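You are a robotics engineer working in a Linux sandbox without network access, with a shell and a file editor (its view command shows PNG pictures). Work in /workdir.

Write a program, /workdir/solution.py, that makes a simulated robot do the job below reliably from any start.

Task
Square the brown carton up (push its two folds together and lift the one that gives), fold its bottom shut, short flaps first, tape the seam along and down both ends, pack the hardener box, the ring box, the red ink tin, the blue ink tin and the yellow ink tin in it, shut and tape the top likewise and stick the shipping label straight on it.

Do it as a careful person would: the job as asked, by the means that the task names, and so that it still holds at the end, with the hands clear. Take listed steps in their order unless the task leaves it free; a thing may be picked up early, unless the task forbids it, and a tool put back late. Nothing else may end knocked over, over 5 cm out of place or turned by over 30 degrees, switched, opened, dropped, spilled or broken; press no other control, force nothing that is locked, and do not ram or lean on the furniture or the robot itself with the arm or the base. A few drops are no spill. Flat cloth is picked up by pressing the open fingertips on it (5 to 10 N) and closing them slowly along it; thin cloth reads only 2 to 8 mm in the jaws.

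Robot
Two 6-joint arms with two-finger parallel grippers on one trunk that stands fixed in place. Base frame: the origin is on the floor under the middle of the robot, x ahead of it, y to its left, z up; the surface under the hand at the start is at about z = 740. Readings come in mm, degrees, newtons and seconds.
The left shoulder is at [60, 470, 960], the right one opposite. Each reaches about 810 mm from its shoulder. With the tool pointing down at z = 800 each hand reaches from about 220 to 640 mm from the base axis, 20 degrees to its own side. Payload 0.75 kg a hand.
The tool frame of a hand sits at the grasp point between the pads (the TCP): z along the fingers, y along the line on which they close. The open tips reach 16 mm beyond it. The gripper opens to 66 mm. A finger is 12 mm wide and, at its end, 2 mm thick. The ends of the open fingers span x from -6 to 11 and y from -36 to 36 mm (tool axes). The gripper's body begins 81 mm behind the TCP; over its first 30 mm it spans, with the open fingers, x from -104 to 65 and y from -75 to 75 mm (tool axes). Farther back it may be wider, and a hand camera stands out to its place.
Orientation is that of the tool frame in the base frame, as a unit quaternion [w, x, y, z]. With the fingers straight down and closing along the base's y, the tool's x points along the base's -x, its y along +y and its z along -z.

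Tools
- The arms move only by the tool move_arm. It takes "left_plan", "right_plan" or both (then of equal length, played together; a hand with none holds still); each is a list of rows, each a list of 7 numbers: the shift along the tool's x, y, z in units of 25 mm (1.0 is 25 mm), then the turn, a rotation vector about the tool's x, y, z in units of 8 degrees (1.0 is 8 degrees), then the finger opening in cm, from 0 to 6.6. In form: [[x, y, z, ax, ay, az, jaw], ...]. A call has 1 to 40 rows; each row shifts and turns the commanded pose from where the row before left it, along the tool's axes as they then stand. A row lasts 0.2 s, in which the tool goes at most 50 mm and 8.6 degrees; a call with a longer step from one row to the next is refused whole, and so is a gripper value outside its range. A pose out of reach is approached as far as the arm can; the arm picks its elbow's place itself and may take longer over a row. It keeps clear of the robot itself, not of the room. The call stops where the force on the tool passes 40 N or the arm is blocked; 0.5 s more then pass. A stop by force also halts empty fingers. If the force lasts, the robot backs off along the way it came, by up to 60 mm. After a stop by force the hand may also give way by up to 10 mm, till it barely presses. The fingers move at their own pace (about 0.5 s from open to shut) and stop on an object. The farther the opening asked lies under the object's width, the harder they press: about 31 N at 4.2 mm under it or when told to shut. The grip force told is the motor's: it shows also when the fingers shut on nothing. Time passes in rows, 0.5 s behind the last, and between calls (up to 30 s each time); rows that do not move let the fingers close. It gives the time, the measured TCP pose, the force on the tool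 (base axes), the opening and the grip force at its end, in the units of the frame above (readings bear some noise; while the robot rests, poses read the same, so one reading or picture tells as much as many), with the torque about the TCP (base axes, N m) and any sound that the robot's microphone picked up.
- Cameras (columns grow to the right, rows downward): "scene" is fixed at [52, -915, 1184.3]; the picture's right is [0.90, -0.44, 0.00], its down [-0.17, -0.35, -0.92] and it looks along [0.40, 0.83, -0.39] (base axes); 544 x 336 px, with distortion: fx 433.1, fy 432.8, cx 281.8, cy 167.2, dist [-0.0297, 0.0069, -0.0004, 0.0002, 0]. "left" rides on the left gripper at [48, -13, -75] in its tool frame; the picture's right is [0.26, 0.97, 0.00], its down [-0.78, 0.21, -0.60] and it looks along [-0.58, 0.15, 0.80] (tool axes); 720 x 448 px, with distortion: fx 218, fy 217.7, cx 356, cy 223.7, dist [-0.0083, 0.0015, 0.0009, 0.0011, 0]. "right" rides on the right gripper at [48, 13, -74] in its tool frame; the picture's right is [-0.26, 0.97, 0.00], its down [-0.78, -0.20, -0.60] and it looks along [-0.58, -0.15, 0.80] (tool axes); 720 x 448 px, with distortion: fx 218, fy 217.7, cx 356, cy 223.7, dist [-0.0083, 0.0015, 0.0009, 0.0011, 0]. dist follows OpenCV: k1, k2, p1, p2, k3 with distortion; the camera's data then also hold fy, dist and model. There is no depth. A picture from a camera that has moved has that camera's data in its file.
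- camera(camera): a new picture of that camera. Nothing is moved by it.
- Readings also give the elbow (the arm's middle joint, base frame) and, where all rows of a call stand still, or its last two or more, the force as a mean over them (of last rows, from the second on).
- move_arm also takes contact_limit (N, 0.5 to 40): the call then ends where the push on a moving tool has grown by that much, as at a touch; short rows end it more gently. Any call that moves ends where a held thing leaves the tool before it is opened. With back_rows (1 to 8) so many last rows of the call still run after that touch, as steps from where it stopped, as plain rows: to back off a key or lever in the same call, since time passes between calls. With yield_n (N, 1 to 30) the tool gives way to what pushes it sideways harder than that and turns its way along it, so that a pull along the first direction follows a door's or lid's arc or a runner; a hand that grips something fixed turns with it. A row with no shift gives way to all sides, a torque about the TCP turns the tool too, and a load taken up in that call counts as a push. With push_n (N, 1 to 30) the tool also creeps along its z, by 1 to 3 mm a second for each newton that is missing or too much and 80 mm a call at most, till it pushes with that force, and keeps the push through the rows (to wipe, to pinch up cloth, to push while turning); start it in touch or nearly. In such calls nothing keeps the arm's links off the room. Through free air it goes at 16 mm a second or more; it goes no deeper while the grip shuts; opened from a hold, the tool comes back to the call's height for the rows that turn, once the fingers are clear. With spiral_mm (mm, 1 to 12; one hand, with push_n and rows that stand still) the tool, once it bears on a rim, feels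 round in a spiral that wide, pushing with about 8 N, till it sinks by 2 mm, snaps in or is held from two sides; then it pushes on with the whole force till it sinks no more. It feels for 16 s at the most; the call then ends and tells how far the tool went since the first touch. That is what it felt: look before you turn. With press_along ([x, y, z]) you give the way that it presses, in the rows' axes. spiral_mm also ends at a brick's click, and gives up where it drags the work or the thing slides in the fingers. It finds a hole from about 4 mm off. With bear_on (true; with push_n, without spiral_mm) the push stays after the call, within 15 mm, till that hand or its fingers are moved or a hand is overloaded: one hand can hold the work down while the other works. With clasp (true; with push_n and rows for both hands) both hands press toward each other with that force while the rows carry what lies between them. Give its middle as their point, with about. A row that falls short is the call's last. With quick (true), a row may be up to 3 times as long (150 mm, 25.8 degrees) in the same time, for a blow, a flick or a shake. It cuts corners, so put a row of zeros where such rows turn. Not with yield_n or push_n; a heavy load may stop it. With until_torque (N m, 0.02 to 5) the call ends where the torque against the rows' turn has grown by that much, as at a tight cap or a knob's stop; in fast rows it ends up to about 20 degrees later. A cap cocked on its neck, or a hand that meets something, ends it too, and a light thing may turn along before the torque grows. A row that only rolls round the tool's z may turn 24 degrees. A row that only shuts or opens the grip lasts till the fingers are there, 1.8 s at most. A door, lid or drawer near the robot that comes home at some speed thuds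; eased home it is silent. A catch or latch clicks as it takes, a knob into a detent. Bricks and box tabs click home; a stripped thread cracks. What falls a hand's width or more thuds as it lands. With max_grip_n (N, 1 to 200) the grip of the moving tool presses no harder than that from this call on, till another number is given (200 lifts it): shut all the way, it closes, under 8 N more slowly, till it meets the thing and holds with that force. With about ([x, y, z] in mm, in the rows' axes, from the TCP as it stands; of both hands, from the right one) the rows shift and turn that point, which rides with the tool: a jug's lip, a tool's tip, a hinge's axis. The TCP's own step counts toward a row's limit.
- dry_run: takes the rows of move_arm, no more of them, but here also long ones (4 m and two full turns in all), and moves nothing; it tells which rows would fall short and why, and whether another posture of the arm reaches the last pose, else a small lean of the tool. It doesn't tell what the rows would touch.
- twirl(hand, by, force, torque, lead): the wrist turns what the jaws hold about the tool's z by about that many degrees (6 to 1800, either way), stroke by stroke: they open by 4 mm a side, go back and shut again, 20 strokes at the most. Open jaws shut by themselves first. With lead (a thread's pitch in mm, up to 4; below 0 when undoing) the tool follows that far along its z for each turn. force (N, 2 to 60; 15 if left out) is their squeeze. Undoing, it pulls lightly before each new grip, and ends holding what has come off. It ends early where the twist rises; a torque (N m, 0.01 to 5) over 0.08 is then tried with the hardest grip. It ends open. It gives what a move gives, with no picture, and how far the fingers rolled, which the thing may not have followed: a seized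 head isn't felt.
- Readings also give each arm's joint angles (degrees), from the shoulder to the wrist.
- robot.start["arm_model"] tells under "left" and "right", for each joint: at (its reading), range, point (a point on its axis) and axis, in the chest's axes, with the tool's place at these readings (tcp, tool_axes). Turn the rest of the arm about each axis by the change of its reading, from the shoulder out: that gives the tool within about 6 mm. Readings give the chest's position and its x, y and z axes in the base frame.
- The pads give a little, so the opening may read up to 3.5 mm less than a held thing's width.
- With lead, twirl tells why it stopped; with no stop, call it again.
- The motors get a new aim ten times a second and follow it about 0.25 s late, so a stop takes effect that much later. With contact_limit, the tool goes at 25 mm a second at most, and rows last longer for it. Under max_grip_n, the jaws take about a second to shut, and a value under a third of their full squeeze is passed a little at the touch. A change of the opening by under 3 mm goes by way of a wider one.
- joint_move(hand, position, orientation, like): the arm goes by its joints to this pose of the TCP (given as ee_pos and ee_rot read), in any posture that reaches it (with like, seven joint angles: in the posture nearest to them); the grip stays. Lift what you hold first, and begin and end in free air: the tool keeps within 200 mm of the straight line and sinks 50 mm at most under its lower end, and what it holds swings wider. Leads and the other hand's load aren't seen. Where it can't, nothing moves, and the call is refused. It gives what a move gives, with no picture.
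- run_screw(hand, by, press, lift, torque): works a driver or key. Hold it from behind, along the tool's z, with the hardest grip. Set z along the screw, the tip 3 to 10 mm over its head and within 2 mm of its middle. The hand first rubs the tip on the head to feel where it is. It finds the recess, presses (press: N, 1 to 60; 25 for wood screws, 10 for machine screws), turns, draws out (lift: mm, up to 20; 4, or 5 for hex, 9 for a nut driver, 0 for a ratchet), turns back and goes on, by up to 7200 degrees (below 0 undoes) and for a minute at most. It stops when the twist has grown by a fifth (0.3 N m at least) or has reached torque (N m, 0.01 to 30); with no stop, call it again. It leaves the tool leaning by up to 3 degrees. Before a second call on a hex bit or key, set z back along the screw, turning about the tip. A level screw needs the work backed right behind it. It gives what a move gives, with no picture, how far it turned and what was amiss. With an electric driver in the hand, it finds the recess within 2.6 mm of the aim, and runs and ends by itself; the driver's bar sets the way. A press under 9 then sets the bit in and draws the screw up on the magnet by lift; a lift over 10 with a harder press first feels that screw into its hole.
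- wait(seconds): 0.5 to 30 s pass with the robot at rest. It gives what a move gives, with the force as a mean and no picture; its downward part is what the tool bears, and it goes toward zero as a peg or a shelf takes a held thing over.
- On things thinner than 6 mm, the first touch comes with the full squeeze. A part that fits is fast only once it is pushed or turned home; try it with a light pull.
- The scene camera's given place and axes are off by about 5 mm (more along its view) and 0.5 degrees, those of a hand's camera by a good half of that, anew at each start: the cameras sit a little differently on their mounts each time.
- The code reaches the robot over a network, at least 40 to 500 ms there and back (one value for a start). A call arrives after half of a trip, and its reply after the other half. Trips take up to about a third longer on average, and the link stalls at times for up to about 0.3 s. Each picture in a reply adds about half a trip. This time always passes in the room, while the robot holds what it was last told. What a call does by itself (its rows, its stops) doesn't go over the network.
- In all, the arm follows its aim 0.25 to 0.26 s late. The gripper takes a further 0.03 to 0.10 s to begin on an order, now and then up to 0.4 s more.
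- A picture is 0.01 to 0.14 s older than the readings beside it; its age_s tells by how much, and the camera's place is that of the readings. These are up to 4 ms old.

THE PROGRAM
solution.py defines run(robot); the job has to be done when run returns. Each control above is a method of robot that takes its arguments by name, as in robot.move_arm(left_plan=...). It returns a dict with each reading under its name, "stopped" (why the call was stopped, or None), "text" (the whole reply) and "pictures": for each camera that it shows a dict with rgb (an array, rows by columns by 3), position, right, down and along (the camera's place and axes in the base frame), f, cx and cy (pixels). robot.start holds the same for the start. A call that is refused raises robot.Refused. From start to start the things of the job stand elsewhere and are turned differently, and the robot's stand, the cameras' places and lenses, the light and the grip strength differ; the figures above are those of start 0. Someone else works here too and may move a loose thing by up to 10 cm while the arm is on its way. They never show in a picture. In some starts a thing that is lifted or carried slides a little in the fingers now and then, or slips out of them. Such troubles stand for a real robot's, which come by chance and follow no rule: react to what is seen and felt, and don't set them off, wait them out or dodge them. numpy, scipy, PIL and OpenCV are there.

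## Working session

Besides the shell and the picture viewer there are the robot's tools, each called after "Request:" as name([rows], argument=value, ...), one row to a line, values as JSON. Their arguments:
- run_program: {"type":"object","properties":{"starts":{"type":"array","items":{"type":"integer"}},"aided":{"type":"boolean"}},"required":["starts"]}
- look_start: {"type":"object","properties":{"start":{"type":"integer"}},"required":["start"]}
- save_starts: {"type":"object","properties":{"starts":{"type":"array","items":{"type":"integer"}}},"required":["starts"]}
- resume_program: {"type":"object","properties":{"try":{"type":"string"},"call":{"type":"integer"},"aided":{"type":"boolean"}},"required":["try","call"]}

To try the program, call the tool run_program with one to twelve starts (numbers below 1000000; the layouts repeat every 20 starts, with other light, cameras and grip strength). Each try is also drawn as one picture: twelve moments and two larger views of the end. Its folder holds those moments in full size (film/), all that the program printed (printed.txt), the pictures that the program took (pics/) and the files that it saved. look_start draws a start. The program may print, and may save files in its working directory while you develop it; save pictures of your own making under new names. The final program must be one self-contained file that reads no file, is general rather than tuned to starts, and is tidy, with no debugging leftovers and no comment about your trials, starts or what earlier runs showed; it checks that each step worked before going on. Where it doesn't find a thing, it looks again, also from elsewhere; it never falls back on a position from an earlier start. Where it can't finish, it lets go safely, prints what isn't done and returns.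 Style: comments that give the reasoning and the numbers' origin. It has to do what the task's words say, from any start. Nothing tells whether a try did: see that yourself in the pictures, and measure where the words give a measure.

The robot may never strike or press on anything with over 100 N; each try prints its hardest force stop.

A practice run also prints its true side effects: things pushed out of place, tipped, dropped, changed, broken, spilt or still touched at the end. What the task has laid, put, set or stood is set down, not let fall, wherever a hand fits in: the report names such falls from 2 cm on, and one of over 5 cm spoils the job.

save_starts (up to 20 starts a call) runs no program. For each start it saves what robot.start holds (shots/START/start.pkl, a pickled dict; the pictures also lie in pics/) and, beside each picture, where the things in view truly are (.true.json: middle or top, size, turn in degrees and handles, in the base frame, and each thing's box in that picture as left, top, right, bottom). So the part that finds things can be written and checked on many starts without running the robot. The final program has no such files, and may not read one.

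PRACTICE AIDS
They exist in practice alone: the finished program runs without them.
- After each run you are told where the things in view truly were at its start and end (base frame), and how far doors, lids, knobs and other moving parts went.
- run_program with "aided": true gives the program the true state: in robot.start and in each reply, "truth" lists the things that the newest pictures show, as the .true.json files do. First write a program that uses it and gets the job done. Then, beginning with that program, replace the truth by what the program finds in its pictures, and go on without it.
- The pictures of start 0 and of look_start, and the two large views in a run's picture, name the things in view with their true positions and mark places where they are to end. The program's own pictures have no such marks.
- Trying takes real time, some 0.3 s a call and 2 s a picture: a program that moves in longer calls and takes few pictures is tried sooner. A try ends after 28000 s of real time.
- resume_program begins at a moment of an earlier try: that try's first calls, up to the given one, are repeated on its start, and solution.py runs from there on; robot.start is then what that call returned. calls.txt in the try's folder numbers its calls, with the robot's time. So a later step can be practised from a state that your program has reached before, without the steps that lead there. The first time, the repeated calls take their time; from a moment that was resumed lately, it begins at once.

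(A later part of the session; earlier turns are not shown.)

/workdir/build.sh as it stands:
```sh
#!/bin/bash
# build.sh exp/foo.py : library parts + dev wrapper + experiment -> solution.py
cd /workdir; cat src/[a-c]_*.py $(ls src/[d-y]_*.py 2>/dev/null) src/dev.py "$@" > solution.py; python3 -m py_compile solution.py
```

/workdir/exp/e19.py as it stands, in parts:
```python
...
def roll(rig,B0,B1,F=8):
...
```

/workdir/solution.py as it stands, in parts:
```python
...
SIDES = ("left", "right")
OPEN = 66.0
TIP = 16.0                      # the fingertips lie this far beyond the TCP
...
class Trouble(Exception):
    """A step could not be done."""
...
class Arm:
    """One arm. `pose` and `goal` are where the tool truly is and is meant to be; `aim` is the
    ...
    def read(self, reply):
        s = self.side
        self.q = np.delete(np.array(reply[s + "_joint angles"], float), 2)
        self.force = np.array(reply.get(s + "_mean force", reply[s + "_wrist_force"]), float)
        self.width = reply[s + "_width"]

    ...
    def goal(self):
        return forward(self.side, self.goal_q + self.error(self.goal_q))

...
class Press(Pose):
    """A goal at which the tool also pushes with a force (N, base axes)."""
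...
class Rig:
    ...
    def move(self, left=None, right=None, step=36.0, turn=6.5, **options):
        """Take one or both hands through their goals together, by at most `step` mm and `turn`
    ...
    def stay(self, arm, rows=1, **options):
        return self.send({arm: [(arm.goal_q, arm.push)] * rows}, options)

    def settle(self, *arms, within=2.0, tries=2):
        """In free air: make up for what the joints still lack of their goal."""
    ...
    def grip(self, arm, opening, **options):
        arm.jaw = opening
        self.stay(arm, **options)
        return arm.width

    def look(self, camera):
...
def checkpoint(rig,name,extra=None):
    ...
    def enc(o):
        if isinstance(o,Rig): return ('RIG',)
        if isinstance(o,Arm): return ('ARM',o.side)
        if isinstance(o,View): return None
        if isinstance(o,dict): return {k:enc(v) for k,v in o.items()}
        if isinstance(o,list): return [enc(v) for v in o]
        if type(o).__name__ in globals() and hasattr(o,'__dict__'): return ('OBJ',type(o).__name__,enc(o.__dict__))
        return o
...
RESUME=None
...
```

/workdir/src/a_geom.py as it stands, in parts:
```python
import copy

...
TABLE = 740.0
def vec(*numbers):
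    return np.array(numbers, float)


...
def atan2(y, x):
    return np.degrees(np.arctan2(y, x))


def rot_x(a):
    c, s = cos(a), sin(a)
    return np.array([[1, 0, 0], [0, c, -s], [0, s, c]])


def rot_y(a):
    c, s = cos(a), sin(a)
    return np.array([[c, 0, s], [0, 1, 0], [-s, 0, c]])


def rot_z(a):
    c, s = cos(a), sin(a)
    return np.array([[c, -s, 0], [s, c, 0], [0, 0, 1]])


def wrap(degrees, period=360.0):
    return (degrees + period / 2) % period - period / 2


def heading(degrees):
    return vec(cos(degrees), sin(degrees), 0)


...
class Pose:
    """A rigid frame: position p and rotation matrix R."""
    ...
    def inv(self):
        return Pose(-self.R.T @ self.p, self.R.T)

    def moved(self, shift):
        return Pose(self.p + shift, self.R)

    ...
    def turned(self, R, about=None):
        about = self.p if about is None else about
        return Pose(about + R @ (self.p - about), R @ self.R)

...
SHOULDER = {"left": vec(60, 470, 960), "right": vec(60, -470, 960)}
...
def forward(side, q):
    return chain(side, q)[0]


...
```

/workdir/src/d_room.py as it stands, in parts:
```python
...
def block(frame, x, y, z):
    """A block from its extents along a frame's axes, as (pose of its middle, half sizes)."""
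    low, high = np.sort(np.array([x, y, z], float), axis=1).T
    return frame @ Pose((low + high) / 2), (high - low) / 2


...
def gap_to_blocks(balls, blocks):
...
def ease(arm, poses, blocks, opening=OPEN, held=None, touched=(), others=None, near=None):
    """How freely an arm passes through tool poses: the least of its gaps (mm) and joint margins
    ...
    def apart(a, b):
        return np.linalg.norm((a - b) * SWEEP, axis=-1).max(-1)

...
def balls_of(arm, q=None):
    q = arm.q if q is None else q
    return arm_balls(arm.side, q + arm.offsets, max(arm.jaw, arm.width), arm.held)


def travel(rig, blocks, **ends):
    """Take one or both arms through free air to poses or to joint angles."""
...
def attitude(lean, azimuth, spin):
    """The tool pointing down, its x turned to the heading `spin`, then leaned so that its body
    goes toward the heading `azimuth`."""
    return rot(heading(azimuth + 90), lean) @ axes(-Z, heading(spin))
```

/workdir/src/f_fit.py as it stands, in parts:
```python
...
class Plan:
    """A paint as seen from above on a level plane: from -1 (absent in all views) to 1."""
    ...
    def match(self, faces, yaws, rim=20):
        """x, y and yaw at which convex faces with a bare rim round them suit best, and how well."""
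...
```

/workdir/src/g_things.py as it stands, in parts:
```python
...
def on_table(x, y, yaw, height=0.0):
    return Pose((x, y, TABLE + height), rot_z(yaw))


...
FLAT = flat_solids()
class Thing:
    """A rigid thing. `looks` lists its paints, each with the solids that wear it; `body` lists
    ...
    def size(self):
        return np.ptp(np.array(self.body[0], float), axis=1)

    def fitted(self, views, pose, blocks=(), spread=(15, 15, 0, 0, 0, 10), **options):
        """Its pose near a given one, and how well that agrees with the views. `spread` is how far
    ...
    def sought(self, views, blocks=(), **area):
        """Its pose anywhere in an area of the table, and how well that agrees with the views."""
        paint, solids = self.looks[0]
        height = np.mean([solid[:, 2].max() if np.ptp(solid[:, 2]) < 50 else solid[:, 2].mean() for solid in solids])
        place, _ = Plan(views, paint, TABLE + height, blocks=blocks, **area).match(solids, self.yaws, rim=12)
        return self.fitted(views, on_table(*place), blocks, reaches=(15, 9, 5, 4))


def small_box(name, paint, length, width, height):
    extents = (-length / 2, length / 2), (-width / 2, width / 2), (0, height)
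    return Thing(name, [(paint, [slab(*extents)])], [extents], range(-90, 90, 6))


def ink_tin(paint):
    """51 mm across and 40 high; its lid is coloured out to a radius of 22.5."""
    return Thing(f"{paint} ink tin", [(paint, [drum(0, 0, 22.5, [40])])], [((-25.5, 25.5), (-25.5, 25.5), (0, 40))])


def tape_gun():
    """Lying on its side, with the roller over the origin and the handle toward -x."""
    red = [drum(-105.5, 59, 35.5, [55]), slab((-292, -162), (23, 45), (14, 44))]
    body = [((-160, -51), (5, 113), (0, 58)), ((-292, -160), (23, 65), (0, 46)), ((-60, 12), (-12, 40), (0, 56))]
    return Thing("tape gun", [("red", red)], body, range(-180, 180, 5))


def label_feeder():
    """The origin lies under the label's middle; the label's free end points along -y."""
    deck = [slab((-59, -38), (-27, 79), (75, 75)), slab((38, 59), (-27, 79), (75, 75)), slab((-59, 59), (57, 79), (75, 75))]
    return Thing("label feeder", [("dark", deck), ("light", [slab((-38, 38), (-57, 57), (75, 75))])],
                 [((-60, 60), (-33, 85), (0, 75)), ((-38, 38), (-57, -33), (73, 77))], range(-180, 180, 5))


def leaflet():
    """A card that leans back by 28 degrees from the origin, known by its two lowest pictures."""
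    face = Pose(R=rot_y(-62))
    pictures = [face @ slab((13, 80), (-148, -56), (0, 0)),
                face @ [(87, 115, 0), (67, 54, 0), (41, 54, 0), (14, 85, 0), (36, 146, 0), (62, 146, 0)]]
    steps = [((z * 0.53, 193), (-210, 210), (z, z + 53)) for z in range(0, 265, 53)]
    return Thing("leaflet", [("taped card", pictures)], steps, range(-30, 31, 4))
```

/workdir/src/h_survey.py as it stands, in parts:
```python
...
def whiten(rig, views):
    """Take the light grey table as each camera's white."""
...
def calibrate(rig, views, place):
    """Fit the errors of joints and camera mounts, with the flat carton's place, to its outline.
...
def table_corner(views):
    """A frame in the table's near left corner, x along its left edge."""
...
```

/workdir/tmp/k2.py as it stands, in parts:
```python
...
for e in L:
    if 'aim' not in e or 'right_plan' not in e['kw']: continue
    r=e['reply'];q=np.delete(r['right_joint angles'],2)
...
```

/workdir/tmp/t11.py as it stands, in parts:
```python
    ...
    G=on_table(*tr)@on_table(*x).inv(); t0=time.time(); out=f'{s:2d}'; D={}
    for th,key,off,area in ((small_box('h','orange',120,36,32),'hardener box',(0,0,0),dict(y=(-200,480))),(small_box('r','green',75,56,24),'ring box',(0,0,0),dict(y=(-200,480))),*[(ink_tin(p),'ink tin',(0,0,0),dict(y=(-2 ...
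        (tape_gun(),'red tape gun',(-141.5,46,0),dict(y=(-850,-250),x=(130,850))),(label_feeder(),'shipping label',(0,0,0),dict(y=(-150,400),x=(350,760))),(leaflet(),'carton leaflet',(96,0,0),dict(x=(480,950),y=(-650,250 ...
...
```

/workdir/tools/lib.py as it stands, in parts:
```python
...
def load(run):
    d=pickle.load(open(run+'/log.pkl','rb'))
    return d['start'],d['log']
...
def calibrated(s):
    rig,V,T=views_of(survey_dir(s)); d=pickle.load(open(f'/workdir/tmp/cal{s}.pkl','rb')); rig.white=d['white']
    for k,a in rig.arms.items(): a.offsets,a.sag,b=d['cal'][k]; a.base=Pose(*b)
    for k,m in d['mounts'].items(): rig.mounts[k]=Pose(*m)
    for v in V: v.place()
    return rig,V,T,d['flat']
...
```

```bash
cd /workdir; mkdir -p old; cp src/e_carton.py src/dev.py old/; cat > src/e_carton.py <<'E'


# ----------------------------------------------------------------------------------------------
# The carton, squared up
# ----------------------------------------------------------------------------------------------

BOARD = 3.5
HALF_LENGTH, HALF_WIDTH = 113.75, 83.3      # to the walls' outer faces
SHORT_HINGE, LONG_HINGE = 46.5, 50.5        # from the middle to the flaps' creases
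HALF_HEIGHT = LONG_HINGE + BOARD / 2        # to the outer face of a shut end
FLAP = 80.0
ENDS, FLANKS = (0, 1), (2, 3)               # its walls, facing +x, -x, +y and -y


class Carton:
    """Its frame sits in its middle, x along its length and z toward the end that is worked on.
    The angles of that end's flaps are `upper` (0 open, 90 shut); `shear` turns the end walls."""

    name = "carton"

    def __init__(self, pose, upper=(0, 0, 0, 0), lower=(0, 0, 0, 0), shear=0.0):
        self.pose, self.upper, self.lower, self.shear = pose, np.array(upper, float), lower, shear

    def but(self, **changes):
        return Carton(**{**vars(self), **changes})

    def wall(self, k):
        """A frame in the middle of a wall, x pointing outward."""
        if k in ENDS:
            return self.pose @ Pose((HALF_LENGTH - BOARD / 2) * heading(180 * k), rot_z(180 * k + self.shear))
        return self.pose @ Pose((HALF_WIDTH - BOARD / 2) * heading(180 * k + 90 + self.shear), rot_z(180 * k + 90))

    def flap(self, k, angle, upper=True):
        """A frame in the middle of a flap's crease: x out of its outer face, z toward its edge."""
        hinge = SHORT_HINGE if k in ENDS else LONG_HINGE
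        return self.wall(k) @ Pose(R=rot_x(0 if upper else 180)) @ Pose(hinge * Z, rot_y(-angle))

    def wall_block(self, k):
        half, high = (HALF_WIDTH - 2, SHORT_HINGE) if k in ENDS else (HALF_LENGTH - 2, LONG_HINGE)
        return block(self.wall(k), (-BOARD / 2, BOARD / 2), (-half, half), (-high, high))

    def flap_block(self, k, upper=True):
        half = 76.5 if k in ENDS else 106.5
        frame = self.flap(k, (self.upper if upper else self.lower)[k], upper)
        return block(frame, (-BOARD / 2, BOARD / 2), (-half, half), (0, FLAP))

    @property
    def blocks(self):
        return [part for k in range(4) for part in (self.wall_block(k), self.flap_block(k), self.flap_block(k, False))]
E
python3 - <<'E'
p='/workdir/src/d_room.py'; s=open(p).read()
s+='''

def touching(point, R, contact=TIP * Z):
    """The tool pose of orientation R that brings the tool's point `contact` to a place."""
    return Pose(point - R @ contact, R)


def best(options, what, least=0.0):
    """Of options that each begin with their room, the roomiest."""
    choice = max(options, key=lambda option: option[0], default=(-np.inf,))
    note(what, choice)
    if choice[0] < least:
        raise Trouble(f"there is no room to {what}")
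    return choice[1:]
'''
open(p,'w').write(s)
p='/workdir/src/g_things.py'; s=open(p).read()
s=s.replace('''def small_box(''','''def flat_carton():
    return Thing("carton", [("card", FLAT)], [((-110, 270), (-130.5, 130.5), (0, 12.3))], range(-180, 0, 3))


def small_box(''')
open(p,'w').write(s)
E
cat >> src/h_survey.py <<'E'


# Tool places (x, y, z) and attitudes from which the hands see the whole table. They differ in
# every joint, so that the calibration can tell the joints' errors apart.
SURVEY = {"left": [(250, 50, 1000, 15, 150, 180), (250, 300, 950, 60, 90, 150), (450, 250, 1050, 15, 330, 90),
                   (500, 250, 1000, 60, 60, 60), (250, -50, 900, 60, 60, 60), (400, 250, 1050, 30, 180, 0),
                   (350, -50, 1000, 30, 180, 330), (250, 200, 1000, 60, 180, 330)],
          "right": [(500, -300, 950, 15, 180, 60), (450, -200, 1000, 45, 270, 150), (300, -150, 900, 45, 90, 270),
                    (350, -300, 950, 60, 150, 270), (200, -300, 1050, 45, 180, 0), (350, -650, 1100, 0, 0, 180),
                    (220, -580, 1000, 55, 240, 230), (350, -550, 1050, 45, 270, 150)]}
# Until they are found, low things may be anywhere and the leaflet anywhere at the back.
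UNKNOWN = [block(Pose(), (0, 900), (-900, 900), (700, 830)), block(Pose(), (620, 900), (-600, 100), (700, 1020))]
SIGHT = rot_y(-8) @ Z       # the middle of the part of a hand's picture that the fingers leave free


class Bench:
    """What is where on the table."""

    def __init__(self, rig):
        self.rig = rig
        self.hardener = small_box("hardener box", "orange", 120, 36, 32)
        self.ring_box = small_box("ring box", "green", 75, 56, 24)
        self.tins = [ink_tin(paint) for paint in ("red", "blue", "yellow")]
        self.items = [self.ring_box, *self.tins, self.hardener]
        self.carton, self.gun, self.feeder, self.leaflet = flat_carton(), tape_gun(), label_feeder(), leaflet()
        self.table = None
        self.packed = []

    def blocks(self, *without):
        things = [self.carton, self.gun, self.feeder, self.leaflet, *self.items]
        return [part for thing in things if thing.pose and thing not in (*without, *self.packed) for part in thing.blocks]

    def inset(self, point):
        """How far a point lies inside the table's near and left edges."""
        x, y, _ = self.table.inv() @ point
        return min(x, -y)

    def survey(self):
        rig, views = self.rig, []
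        for places in zip(*SURVEY.values()):
            travel(rig, UNKNOWN, **{side: Pose(place[:3], attitude(*place[3:])) for side, place in zip(SIDES, places)})
            views += [rig.look(side) for side in SIDES]
        views.append(rig.look("scene"))
        whiten(rig, views)
        place, _ = Plan(views, "card", TABLE + 10).match(FLAT, self.carton.yaws)
        place, agreement = calibrate(rig, views, place)
        note("calibration", (agreement,))
        if agreement < 0.75:
            raise Trouble("the flat carton was not seen clearly")
        self.carton.pose, self.table = on_table(*place), table_corner(views)
        # The gun and the red tin share a colour, as do the leaflet's pictures and the carton.
        left, right, back = dict(y=(-250, 560)), dict(x=(130, 850), y=(-850, -250)), dict(x=(place[0] + 170, 950))
        for thing, area in [(self.leaflet, back), (self.feeder, left), (self.gun, right), *[(i, left) for i in self.items]]:
            thing.pose, agreement = thing.sought(views, **area)
            if agreement < 0.35:
                self.find(thing, **area)

    def viewpoint(self, arm, target, azimuth, lean, distance, others=None):
        """Joint angles at which a hand's camera looks at a point, from about the given side."""
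        options, blocks = [], self.blocks()
        for swerve, tilt, spin, nearer in product((0, -30, 30, -60, 60), (0, -15, 15), range(0, 360, 90), (0, 60)):
            R = attitude(lean + tilt, azimuth + swerve, azimuth + swerve + spin)
            pose = touching(target - (distance - nearer) * R @ SIGHT, R, arm.eye.p)
            room, q = ease(arm, [pose], blocks, held=arm.held, others=others)
            cost = (abs(swerve) + 2 * abs(tilt) + nearer / 2 + spin % 180 / 3 + np.abs(q - arm.q).max() / 5) / 20
            options.append((min(room, 20) - cost, q))
        return best(options, "look", -10)[0]

    def view_from(self, arm, target, azimuth, lean, distance):
        others = balls_of(self.rig.right if arm is self.rig.left else self.rig.left)
        travel(self.rig, self.blocks(), **{arm.side: self.viewpoint(arm, target, azimuth, lean, distance, others)})
        return self.rig.look(arm.side)

    def find(self, thing, **area):
        """Look for a thing from several sides, round where it was last seen."""
        middle = thing.blocks[0][0].p
        arm = self.rig.left if middle[1] > -50 else self.rig.right
        home = SHOULDER[arm.side] - middle
        area = area or dict(x=(middle[0] - 220, middle[0] + 220), y=(middle[1] - 300, middle[1] + 300))
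        views = []
        for swerve in (0, 70, -70):
            views.append(self.view_from(arm, middle, atan2(home[1], home[0]) + swerve, 30, 380))
            pose, agreement = thing.sought(views, self.blocks(thing), **area)
            if agreement > 0.4:
                thing.pose = pose
                return
        raise Trouble(f"the {thing.name} was not found")

    def stayed(self, thing, views, within=8.0):
        """Bring a thing's pose up to date from close by. False if it is not where it was."""
        before = thing.pose
        pose, agreement = thing.fitted(views, before, self.blocks(thing))
        note(thing.name, (agreement, pose.p - before.p))
        if agreement < 0.4:
            self.find(thing)
            return False
        thing.pose = pose
        return np.linalg.norm(pose.p - before.p) < within and abs(wrap(pose.yaw - before.yaw)) < within
E
sed -i 's/^import copy$/import copy\nfrom itertools import product/' src/a_geom.py
cat > src/i_items.py <<'E'


# ----------------------------------------------------------------------------------------------
# Picking and placing the five items, which all stand on the left arm's side
# ----------------------------------------------------------------------------------------------

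PAD = vec(2, 0, 8)      # the point between the fingers that is brought to an item's middle


def item_grasp(item, lean, spin):
    """The tool in an item's frame: across its width, near its top, leaning along its length."""
    return touching(max(item.size[2] - 12, 15) * Z, attitude(lean, spin, spin), PAD)


def item_balls(item, grasp):
    length, width, height = item.size
    r = min(width, height) / 2
    middles = [(x, y, height / 2) for x in np.linspace(r - length / 2, length / 2 - r, 4) for y in (r - width / 2, width / 2 - r)]
    return np.column_stack([grasp.inv() @ middles, np.full(len(middles), r + 1)])


def holds(arm, item):
    return abs(arm.width - item.size[1] + 1.5) < 5


def pick(bench, item, leans):
    """Lift an item off the table. Gives the tool's pose in the item's frame."""
    rig, arm = bench.rig, bench.rig.left
    spins = range(0, 360, 30 if item in bench.tins else 180)
    for _ in range(6):
        options = []
        for lean, spin in product(leans, spins):
            grasp = item_grasp(item, lean, spin)
            room, q = ease(arm, [(item.pose @ grasp).moved(h * Z) for h in (80, 40, 0)], bench.blocks(item))
            options.append((min(room, 15) - abs(lean) / 20 - np.abs(q - arm.q).max() / 100, grasp, q))
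        grasp, q = best(options, f"take the {item.name}", -5)
        arm.jaw = OPEN
        travel(rig, bench.blocks(), left=q)
        if not bench.stayed(item, [rig.look("left")]):
            continue
        rig.move(left=(item.pose @ grasp).moved(32 * Z), step=20)
        rig.settle(arm)
        rig.move(left=item.pose @ grasp, step=10)
        rig.settle(arm)
        if np.linalg.norm(arm.pose.p - (item.pose @ grasp).p) < 6:
            rig.grip(arm, 0, max_grip_n=20)
        if holds(arm, item):
            # The jaws centre the item between them; the other two ways it stays where it stood.
            grasp = grasp @ Pose(((item.pose @ grasp).inv() @ arm.pose).p * (1, 0, 1))
            rig.move(left=arm.goal.moved(65 * Z), step=15)
            if holds(arm, item):
                arm.held = item_balls(item, grasp)
                return grasp
        rig.grip(arm, OPEN)
        rig.move(left=q)
    raise Trouble(f"the {item.name} could not be picked up")


def set_down(rig, item, pose, grasp, rise):
    """Lower a held item to a pose from right above it, let go and draw the fingers up."""
    arm = rig.left
    rig.settle(arm, within=1.5)
    rig.move(left=(pose @ grasp).moved(8 * Z), step=10)
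    rig.settle(arm, within=1.5)
    rig.move(left=Press(pose @ grasp, -Z), step=4)
    item.pose, arm.held = pose, None
    rig.grip(arm, min(item.size[1] + 9, OPEN))
    rig.move(left=arm.pose.moved(30 * Z), step=10)
    rig.move(left=(pose @ grasp).moved(rise * Z), step=25)


def lost(bench, item):
    """After a carry: whether the item has slipped out. If so, it is looked for."""
    arm = bench.rig.left
    if holds(arm, item):
        return False
    arm.held, item.pose = None, on_table(*arm.pose.p[:2], 0)
    bench.rig.grip(arm, OPEN)
    bench.rig.move(left=arm.pose.moved(30 * Z))
    bench.find(item)
    return True


def free_spot(bench, item, least_y):
    """A place left of least_y, in easy reach, with room for the fingers all round the item."""
    blocks, options = bench.blocks(item), []
    for x, y, turn in product(range(220, 600, 15), range(int(least_y), 500, 15), (0, 60, -60)):
        pose = on_table(x, y, item.pose.yaw + turn)
        reach = np.linalg.norm((pose.p - SHOULDER["left"])[:2])
        balls = item_balls(item, pose.inv())
        if 270 < reach < 520 and min(bench.inset(ball[:3]) - ball[3] for ball in balls) > 30:
            gap = gap_to_blocks(balls, blocks)
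            options.append((min(gap, 45) - np.linalg.norm(pose.p - item.pose.p) / 50 - abs(turn) / 60, pose))
    return best(options, f"put the {item.name} aside", 5)[0]


def clear_space(bench, least_y):
    """Put the items that stand where the carton is to be worked on farther to the left."""
    rig, arm = bench.rig, bench.rig.left
    for _ in range(2 * len(bench.items)):
        near = [item for item in bench.items if item.pose.p[1] < least_y]
        if not near:
            return
        item = max(near, key=lambda item: item.pose.p[1] - item.pose.p[0] / 2)
        grasp = pick(bench, item, (0, 15, -15, 30, -30))
        spot = free_spot(bench, item, least_y + 20)
        poses = [spot.turned(rot_z(turn)) for turn in range(0, 360, 30 if item in bench.tins else 180)]
        options = [(*ease(arm, [(pose @ grasp).moved(h * Z) for h in (65, 0)], bench.blocks(item), near=arm.q), pose)
                   for pose in poses]
        q, spot = best([(min(room, 15) - np.abs(q - arm.q).max() / 100, q, pose) for room, q, pose in options],
                       f"set the {item.name} down", -5)
        travel(rig, bench.blocks(item), left=q)
        if not lost(bench, item):
            set_down(rig, item, spot, grasp, 70)
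    raise Trouble("the items could not be put aside")
E
cat > src/dev.py <<'E'


import pickle as _pk, time as _tm
class Logged:
    """Development wrapper: logs every call."""
    def __init__(self, robot, base=0):
        self._r=robot; self.start=robot.start; self.Refused=robot.Refused; self.n=base; self.log=[]; self.truth={}
        self._take(robot.start); self.last=robot.start; self.t0=_tm.time(); self.time=robot.start.get('time',0)
    def _take(self,r):
        if r.get('pictures'): self.fresh=r.get('truth',[])
        for t in r.get('truth',[]):
            self.truth[t['name']]=dict(t,n=self.n) if r.get('pictures') or t['name'] not in self.truth else self.truth[t['name']]
    def __getattr__(self,name):
        f=getattr(self._r,name)
        def call(**kw):
            self.n+=1
            r=f(**kw); self._take(r); self.last=r; self.time=r.get('time',self.time)
            e={k:v for k,v in r.items() if k!='pictures'}
            e['pictures']={}
            for c,p in r.get('pictures',{}).items():
                fn=f'c{self.n:03d}_{c}.png'
                if not MOCK: cv2.imwrite(fn,p['rgb'][:,:,::-1])
                e['pictures'][c]={**{k:v for k,v in p.items() if k!='rgb'},'file':fn}
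            self.log.append(dict(n=self.n,call=name,kw=kw,reply=e,wall=_tm.time()-self.t0))
            for ln in r.get('text','').split('\n'):
                if 'out of reach' in ln: say(ln[:200])
            if r.get('stopped'): say('stopped:',r['stopped'])
            if r.get('heard'): say('heard',r['heard'])
            return r
        return call
    def dump(self):
        _pk.dump(dict(start={k:v for k,v in self.start.items()},log=self.log),open('log.pkl','wb'))
np.set_printoptions(precision=1,suppress=True,linewidth=200)
DEV={}; MOCK=False; RESUME=None
def say(*a):
    r=DEV['rig'].robot; ln=' '.join([f'[{r.n} {r.time:.0f}s]',*[('%.2f'%x if isinstance(x,float) else str(x)) for x in a]])
    if MOCK: print(ln)
    else: open('dev.txt','a').write(ln+'\n')
def note(what,vals):
    say(' .',what,*[f'P{v.p.round()}z{v.R[:,2].round(2).tolist()}y{v.yaw:.0f}' if isinstance(v,Pose) else v.round() if isinstance(v,np.ndarray) and v.size>3 else v for v in vals if isinstance(v,(Pose,np.ndarray,float,int,str))])
def checkpoint(name):
    rig,bench=DEV['rig'],DEV['bench']; r=rig.robot
    if r.log and r.log[-1]['call']!='move_arm': rig.stay(rig.left)
    memo={}
    def enc(o):
        if isinstance(o,(View,Logged)): return None
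        if isinstance(o,dict): return {k:enc(v) for k,v in o.items()}
        if isinstance(o,(list,tuple)): return type(o)(enc(v) for v in o)
        if type(o).__name__ in globals() and hasattr(o,'__dict__'):
            if id(o) not in memo: memo[id(o)]=m={'__class__':type(o).__name__}; m.update(enc(o.__dict__))
            return memo[id(o)]
        return o
    _pk.dump(dict(n=r.n,truth=r.truth,dev=enc(DEV)),open(f'ck_{name}.pkl','wb'))
    say(f'CHECKPOINT {name} wall={_tm.time()-r.t0:.0f}')
def thaw(path):
    d=_pk.load(open('/workdir/runs/'+path,'rb')); memo={}
    def dec(o):
        if isinstance(o,dict) and '__class__' in o:
            if id(o) not in memo:
                memo[id(o)]=x=object.__new__(globals()[o['__class__']]); x.__dict__.update({k:dec(v) for k,v in o.items() if k!='__class__'})
            return memo[id(o)]
        if isinstance(o,dict): return {k:dec(v) for k,v in o.items()}
        if isinstance(o,(list,tuple)): return type(o)(dec(v) for v in o)
        return o
    return d,dec(d['dev'])
def gauge():
    T=DEV['rig'].robot.truth
    if 'brown carton back wall' in T:
        t=T['brown carton']; b=T['brown carton back wall']
        DEV['G']=DEV['bench'].carton.pose@Pose([1.3,0,0])@on_table(*t['centre'][:2],atan2(b['pivot'][1]-t['centre'][1],b['pivot'][0]-t['centre'][0])).inv()
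def tell(tag='',cam=None):
    if MOCK: return
    rig=DEV['rig']; r=rig.robot
    for c in (cam or '').split(): rig.look(c)
    T=r.truth; s=tag+':'
    for a in rig.arms.values(): s+=f' {a.side[0].upper()} err{a.pose.p-a.goal.p} F{a.force.round()} w{a.width:.0f}'
    def now(n):
        n='brown carton '+n
        return ('%.0f'%T[n]['now']+('' if r.n-T[n].get('n',0)<4 else '?')) if n in T else '-'
    if 'G' in DEV and 'brown carton left wall' in T:
        a,b=[DEV['G']@vec(*T[f'brown carton {k} wall']['centre']) for k in SIDES]
        s+=f" | C{((a+b)/2).round()} y{atan2(*(b-a)[1::-1]):.1f}"
        s+=' W '+now('left wall')+'/'+now('right wall')+' B '+' '.join(now(k+' bottom flap') for k in ('left','right','front','back'))+' T '+' '.join(now(k+' top flap') for k in ('left','right','front','back'))
    say(s)
def run(robot):
    if RESUME:
        d,dev=thaw(RESUME); DEV.update(dev); rig=DEV['rig']; rig.robot=Logged(robot,d['n']); rig.robot.truth={**d['truth'],**rig.robot.truth}
    else:
        DEV['rig']=rig=Rig(Logged(robot)); DEV['bench']=Bench(rig)
    try: main(DEV['bench'])
    except Exception:
        import traceback; print(traceback.format_exc()[-700:]); say(traceback.format_exc()[-700:])
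    finally: rig.robot.dump()
E
cat > tools/mock.py <<'E'
#!/usr/bin/env python3
"""mock.py starts... : run solution.py on a purely kinematic robot with blind perception."""
import sys,os,pickle,json,glob,time
os.environ['OMP_NUM_THREADS']='1'
os.makedirs('/workdir/tmp/mock',exist_ok=True); os.chdir('/workdir/tmp/mock')
g={'__name__':'sol'}; exec(compile(open('/workdir/solution.py').read(),'/workdir/solution.py','exec'),g); g['MOCK']=True; globals().update({k:v for k,v in g.items() if not k.startswith('__')})
class Mock:
    class Refused(Exception): pass
    def __init__(self,s):
        self.start=pickle.load(open(f'/workdir/shots/{s}/start.pkl','rb')); self.t=0; self.pics=0; self.calls=0
        self.q={k:np.delete(self.start[k+'_joint angles'],2) for k in SIDES}; self.aim={k:Arm(k,self.start).aim for k in SIDES}; self.w={k:66 for k in SIDES}
        if g.get('RESUME'):
            d,dev=thaw(g['RESUME'])
            for k,a in dev['rig'].arms.items(): self.q[k]=a.q; self.aim[k]=a.aim; self.w[k]=a.width
    def reply(self):
        r=dict(self.start,stopped=None,text='',pictures={},time=self.t)
        for k in SIDES:
            P=forward(k,self.q[k]); r[k+'_ee_pos']=P.p; r[k+'_ee_rot']=np.roll(Rotation.from_matrix(P.R).as_quat(),1)
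            r[k+'_joint angles']=list(np.insert(self.q[k],2,0)); r[k+'_width']=self.w[k]; r[k+'_mean force']=[0,0,0]
        return r
    def move_arm(self,**kw):
        for k in SIDES:
            if k+'_plan' in kw: self.q[k]=DEV['rig'].arms[k].goal_q; self.w[k]=kw[k+'_plan'][-1][6]*10
        self.t+=0.8+0.2*len(kw.get('left_plan') or kw['right_plan']); self.calls+=1
        return self.reply()
    def wait(self,seconds): self.t+=seconds; return self.reply()
    def camera(self,camera): self.pics+=1; return dict(self.reply(),pictures={camera:self.start['pictures'][camera]})
def survey(b):
    D=pickle.load(open(f'/workdir/tmp/things{s}.pkl','rb')); b.table=Pose(*D['table']); b.carton.pose=on_table(*pickle.load(open(f'/workdir/tmp/cal{s}.pkl','rb'))['flat'])
    D['hardener box'],D['ring box']=D['h'],D['r']
    for t in (b.gun,b.feeder,b.leaflet,*b.items): t.pose=Pose(*D[t.name])
    travel(b.rig,UNKNOWN,**{k:Pose(v[-1][:3],attitude(*v[-1][3:])) for k,v in SURVEY.items()})
Bench.survey=survey; g['fit']=lambda parts,start,*a,**k:(np.array(start,float),1.0); g['holds']=lambda *a:True
Rig.look=lambda rig,c: rig.robot.camera(camera=c) and None
exec(open('/workdir/tools/mock_extra.py').read())
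quiet='-q' in sys.argv
if quiet:
    def note(what,vals):
        if what!='look' and ' ' in what and isinstance(vals[0],float) and vals[0]<6 and vals[0]!=1: print('    low:',what,'%.1f'%vals[0])
    g['note']=note; g['say']=lambda *a:None
for s in [int(a) for a in sys.argv[1:] if a!='-q'] or [4]:
    m=Mock(s); t=time.time(); g['run'](m); print(s,'mock: robot time %.0f s, %d calls, %d pics, cpu %.1f s'%(m.t,m.calls,m.pics,time.time()-t),flush=True)
E
touch tools/mock_extra.py
cat > exp/p1.py <<'E'

def main(bench):
    bench.survey(); gauge(); checkpoint('survey')
    clear_space(bench,200); checkpoint('clear')
E
./build.sh exp/p1.py; (python3 tools/mock.py -q 0 1 2 3 4 5 6 7 8 9 > tmp/o0 & python3 tools/mock.py -q 10 11 12 13 14 15 16 17 18 19 >tmp/o1; wait); cat tmp/o0 tmp/o1
```

```text
    low: take the ring box -13.7
Traceback (most recent call last):
  File "/workdir/solution.py", line 1402, in run
    try: main(DEV['bench'])
         ~~~~^^^^^^^^^^^^^^
  File "/workdir/solution.py", line 1409, in main
    clear_space(bench,200); checkpoint('clear')
    ~~~~~~~~~~~^^^^^^^^^^^
  File "/workdir/solution.py", line 1302, in clear_space
    grasp = pick(bench, item, (0, 15, -15, 30, -30))
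  File "/workdir/solution.py", line 1233, in pick
    grasp, q = best(options, f"take the {item.name}", -5)
               ~~~~^^^^^^^^^^^^^^^^^^^^^^^^^^^^^^^^^^^^^^
  File "/workdir/solution.py", line 716, in best
    raise Trouble(f"there is no room to {what}")
sol.Trouble: there is no room to take the ring box

0 mock: robot time 63 s, 34 calls, 3 pics, cpu 0.8 s
1 mock: robot time 62 s, 34 calls, 3 pics, cpu 0.8 s
2 mock: robot time 82 s, 45 calls, 4 pics, cpu 1.2 s
    low: set the ring box down 5.4
3 mock: robot time 92 s, 46 calls, 4 pics, cpu 1.2 s
4 mock: robot time 62 s, 34 calls, 3 pics, cpu 0.9 s
    low: set the ring box down 5.6
5 mock: robot time 81 s, 45 calls, 4 pics, cpu 1.1 s
6 mock: robot time 80 s, 45 calls, 4 pics, cpu 1.1 s
7 mock: robot time 99 s, 56 calls, 5 pics, cpu 1.3 s
    low: take the ring box 1.7
8 mock: robot time 99 s, 56 calls, 5 pics, cpu 1.3 s
    low: take the ring box 0.1
9 mock: robot time 71 s, 34 calls, 3 pics, cpu 0.9 s
    low: take the ring box -6.8
Traceback (most recent call last):
  File "/workdir/solution.py", line 1402, in run
    try: main(DEV['bench'])
         ~~~~^^^^^^^^^^^^^^
  File "/workdir/solution.py", line 1409, in main
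    clear_space(bench,200); checkpoint('clear')
    ~~~~~~~~~~~^^^^^^^^^^^
  File "/workdir/solution.py", line 1302, in clear_space
    grasp = pick(bench, item, (0, 15, -15, 30, -30))
  File "/workdir/solution.py", line 1233, in pick
    grasp, q = best(options, f"take the {item.name}", -5)
               ~~~~^^^^^^^^^^^^^^^^^^^^^^^^^^^^^^^^^^^^^^
  File "/workdir/solution.py", line 716, in best
    raise Trouble(f"there is no room to {what}")
sol.Trouble: there is no room to take the ring box

10 mock: robot time 47 s, 23 calls, 2 pics, cpu 0.6 s
11 mock: robot time 82 s, 45 calls, 4 pics, cpu 1.1 s
12 mock: robot time 63 s, 34 calls, 3 pics, cpu 0.8 s
    low: take the ring box 4.6
13 mock: robot time 97 s, 56 calls, 5 pics, cpu 1.3 s
    low: take the ring box 4.6
14 mock: robot time 43 s, 23 calls, 2 pics, cpu 0.6 s
15 mock: robot time 62 s, 34 calls, 3 pics, cpu 0.8 s
    low: take the ring box 0.4
16 mock: robot time 86 s, 45 calls, 4 pics, cpu 1.1 s
    low: take the ring box 2.4
17 mock: robot time 85 s, 45 calls, 4 pics, cpu 1.2 s
18 mock: robot time 68 s, 34 calls, 3 pics, cpu 0.9 s
19 mock: robot time 64 s, 34 calls, 3 pics, cpu 0.9 s
```

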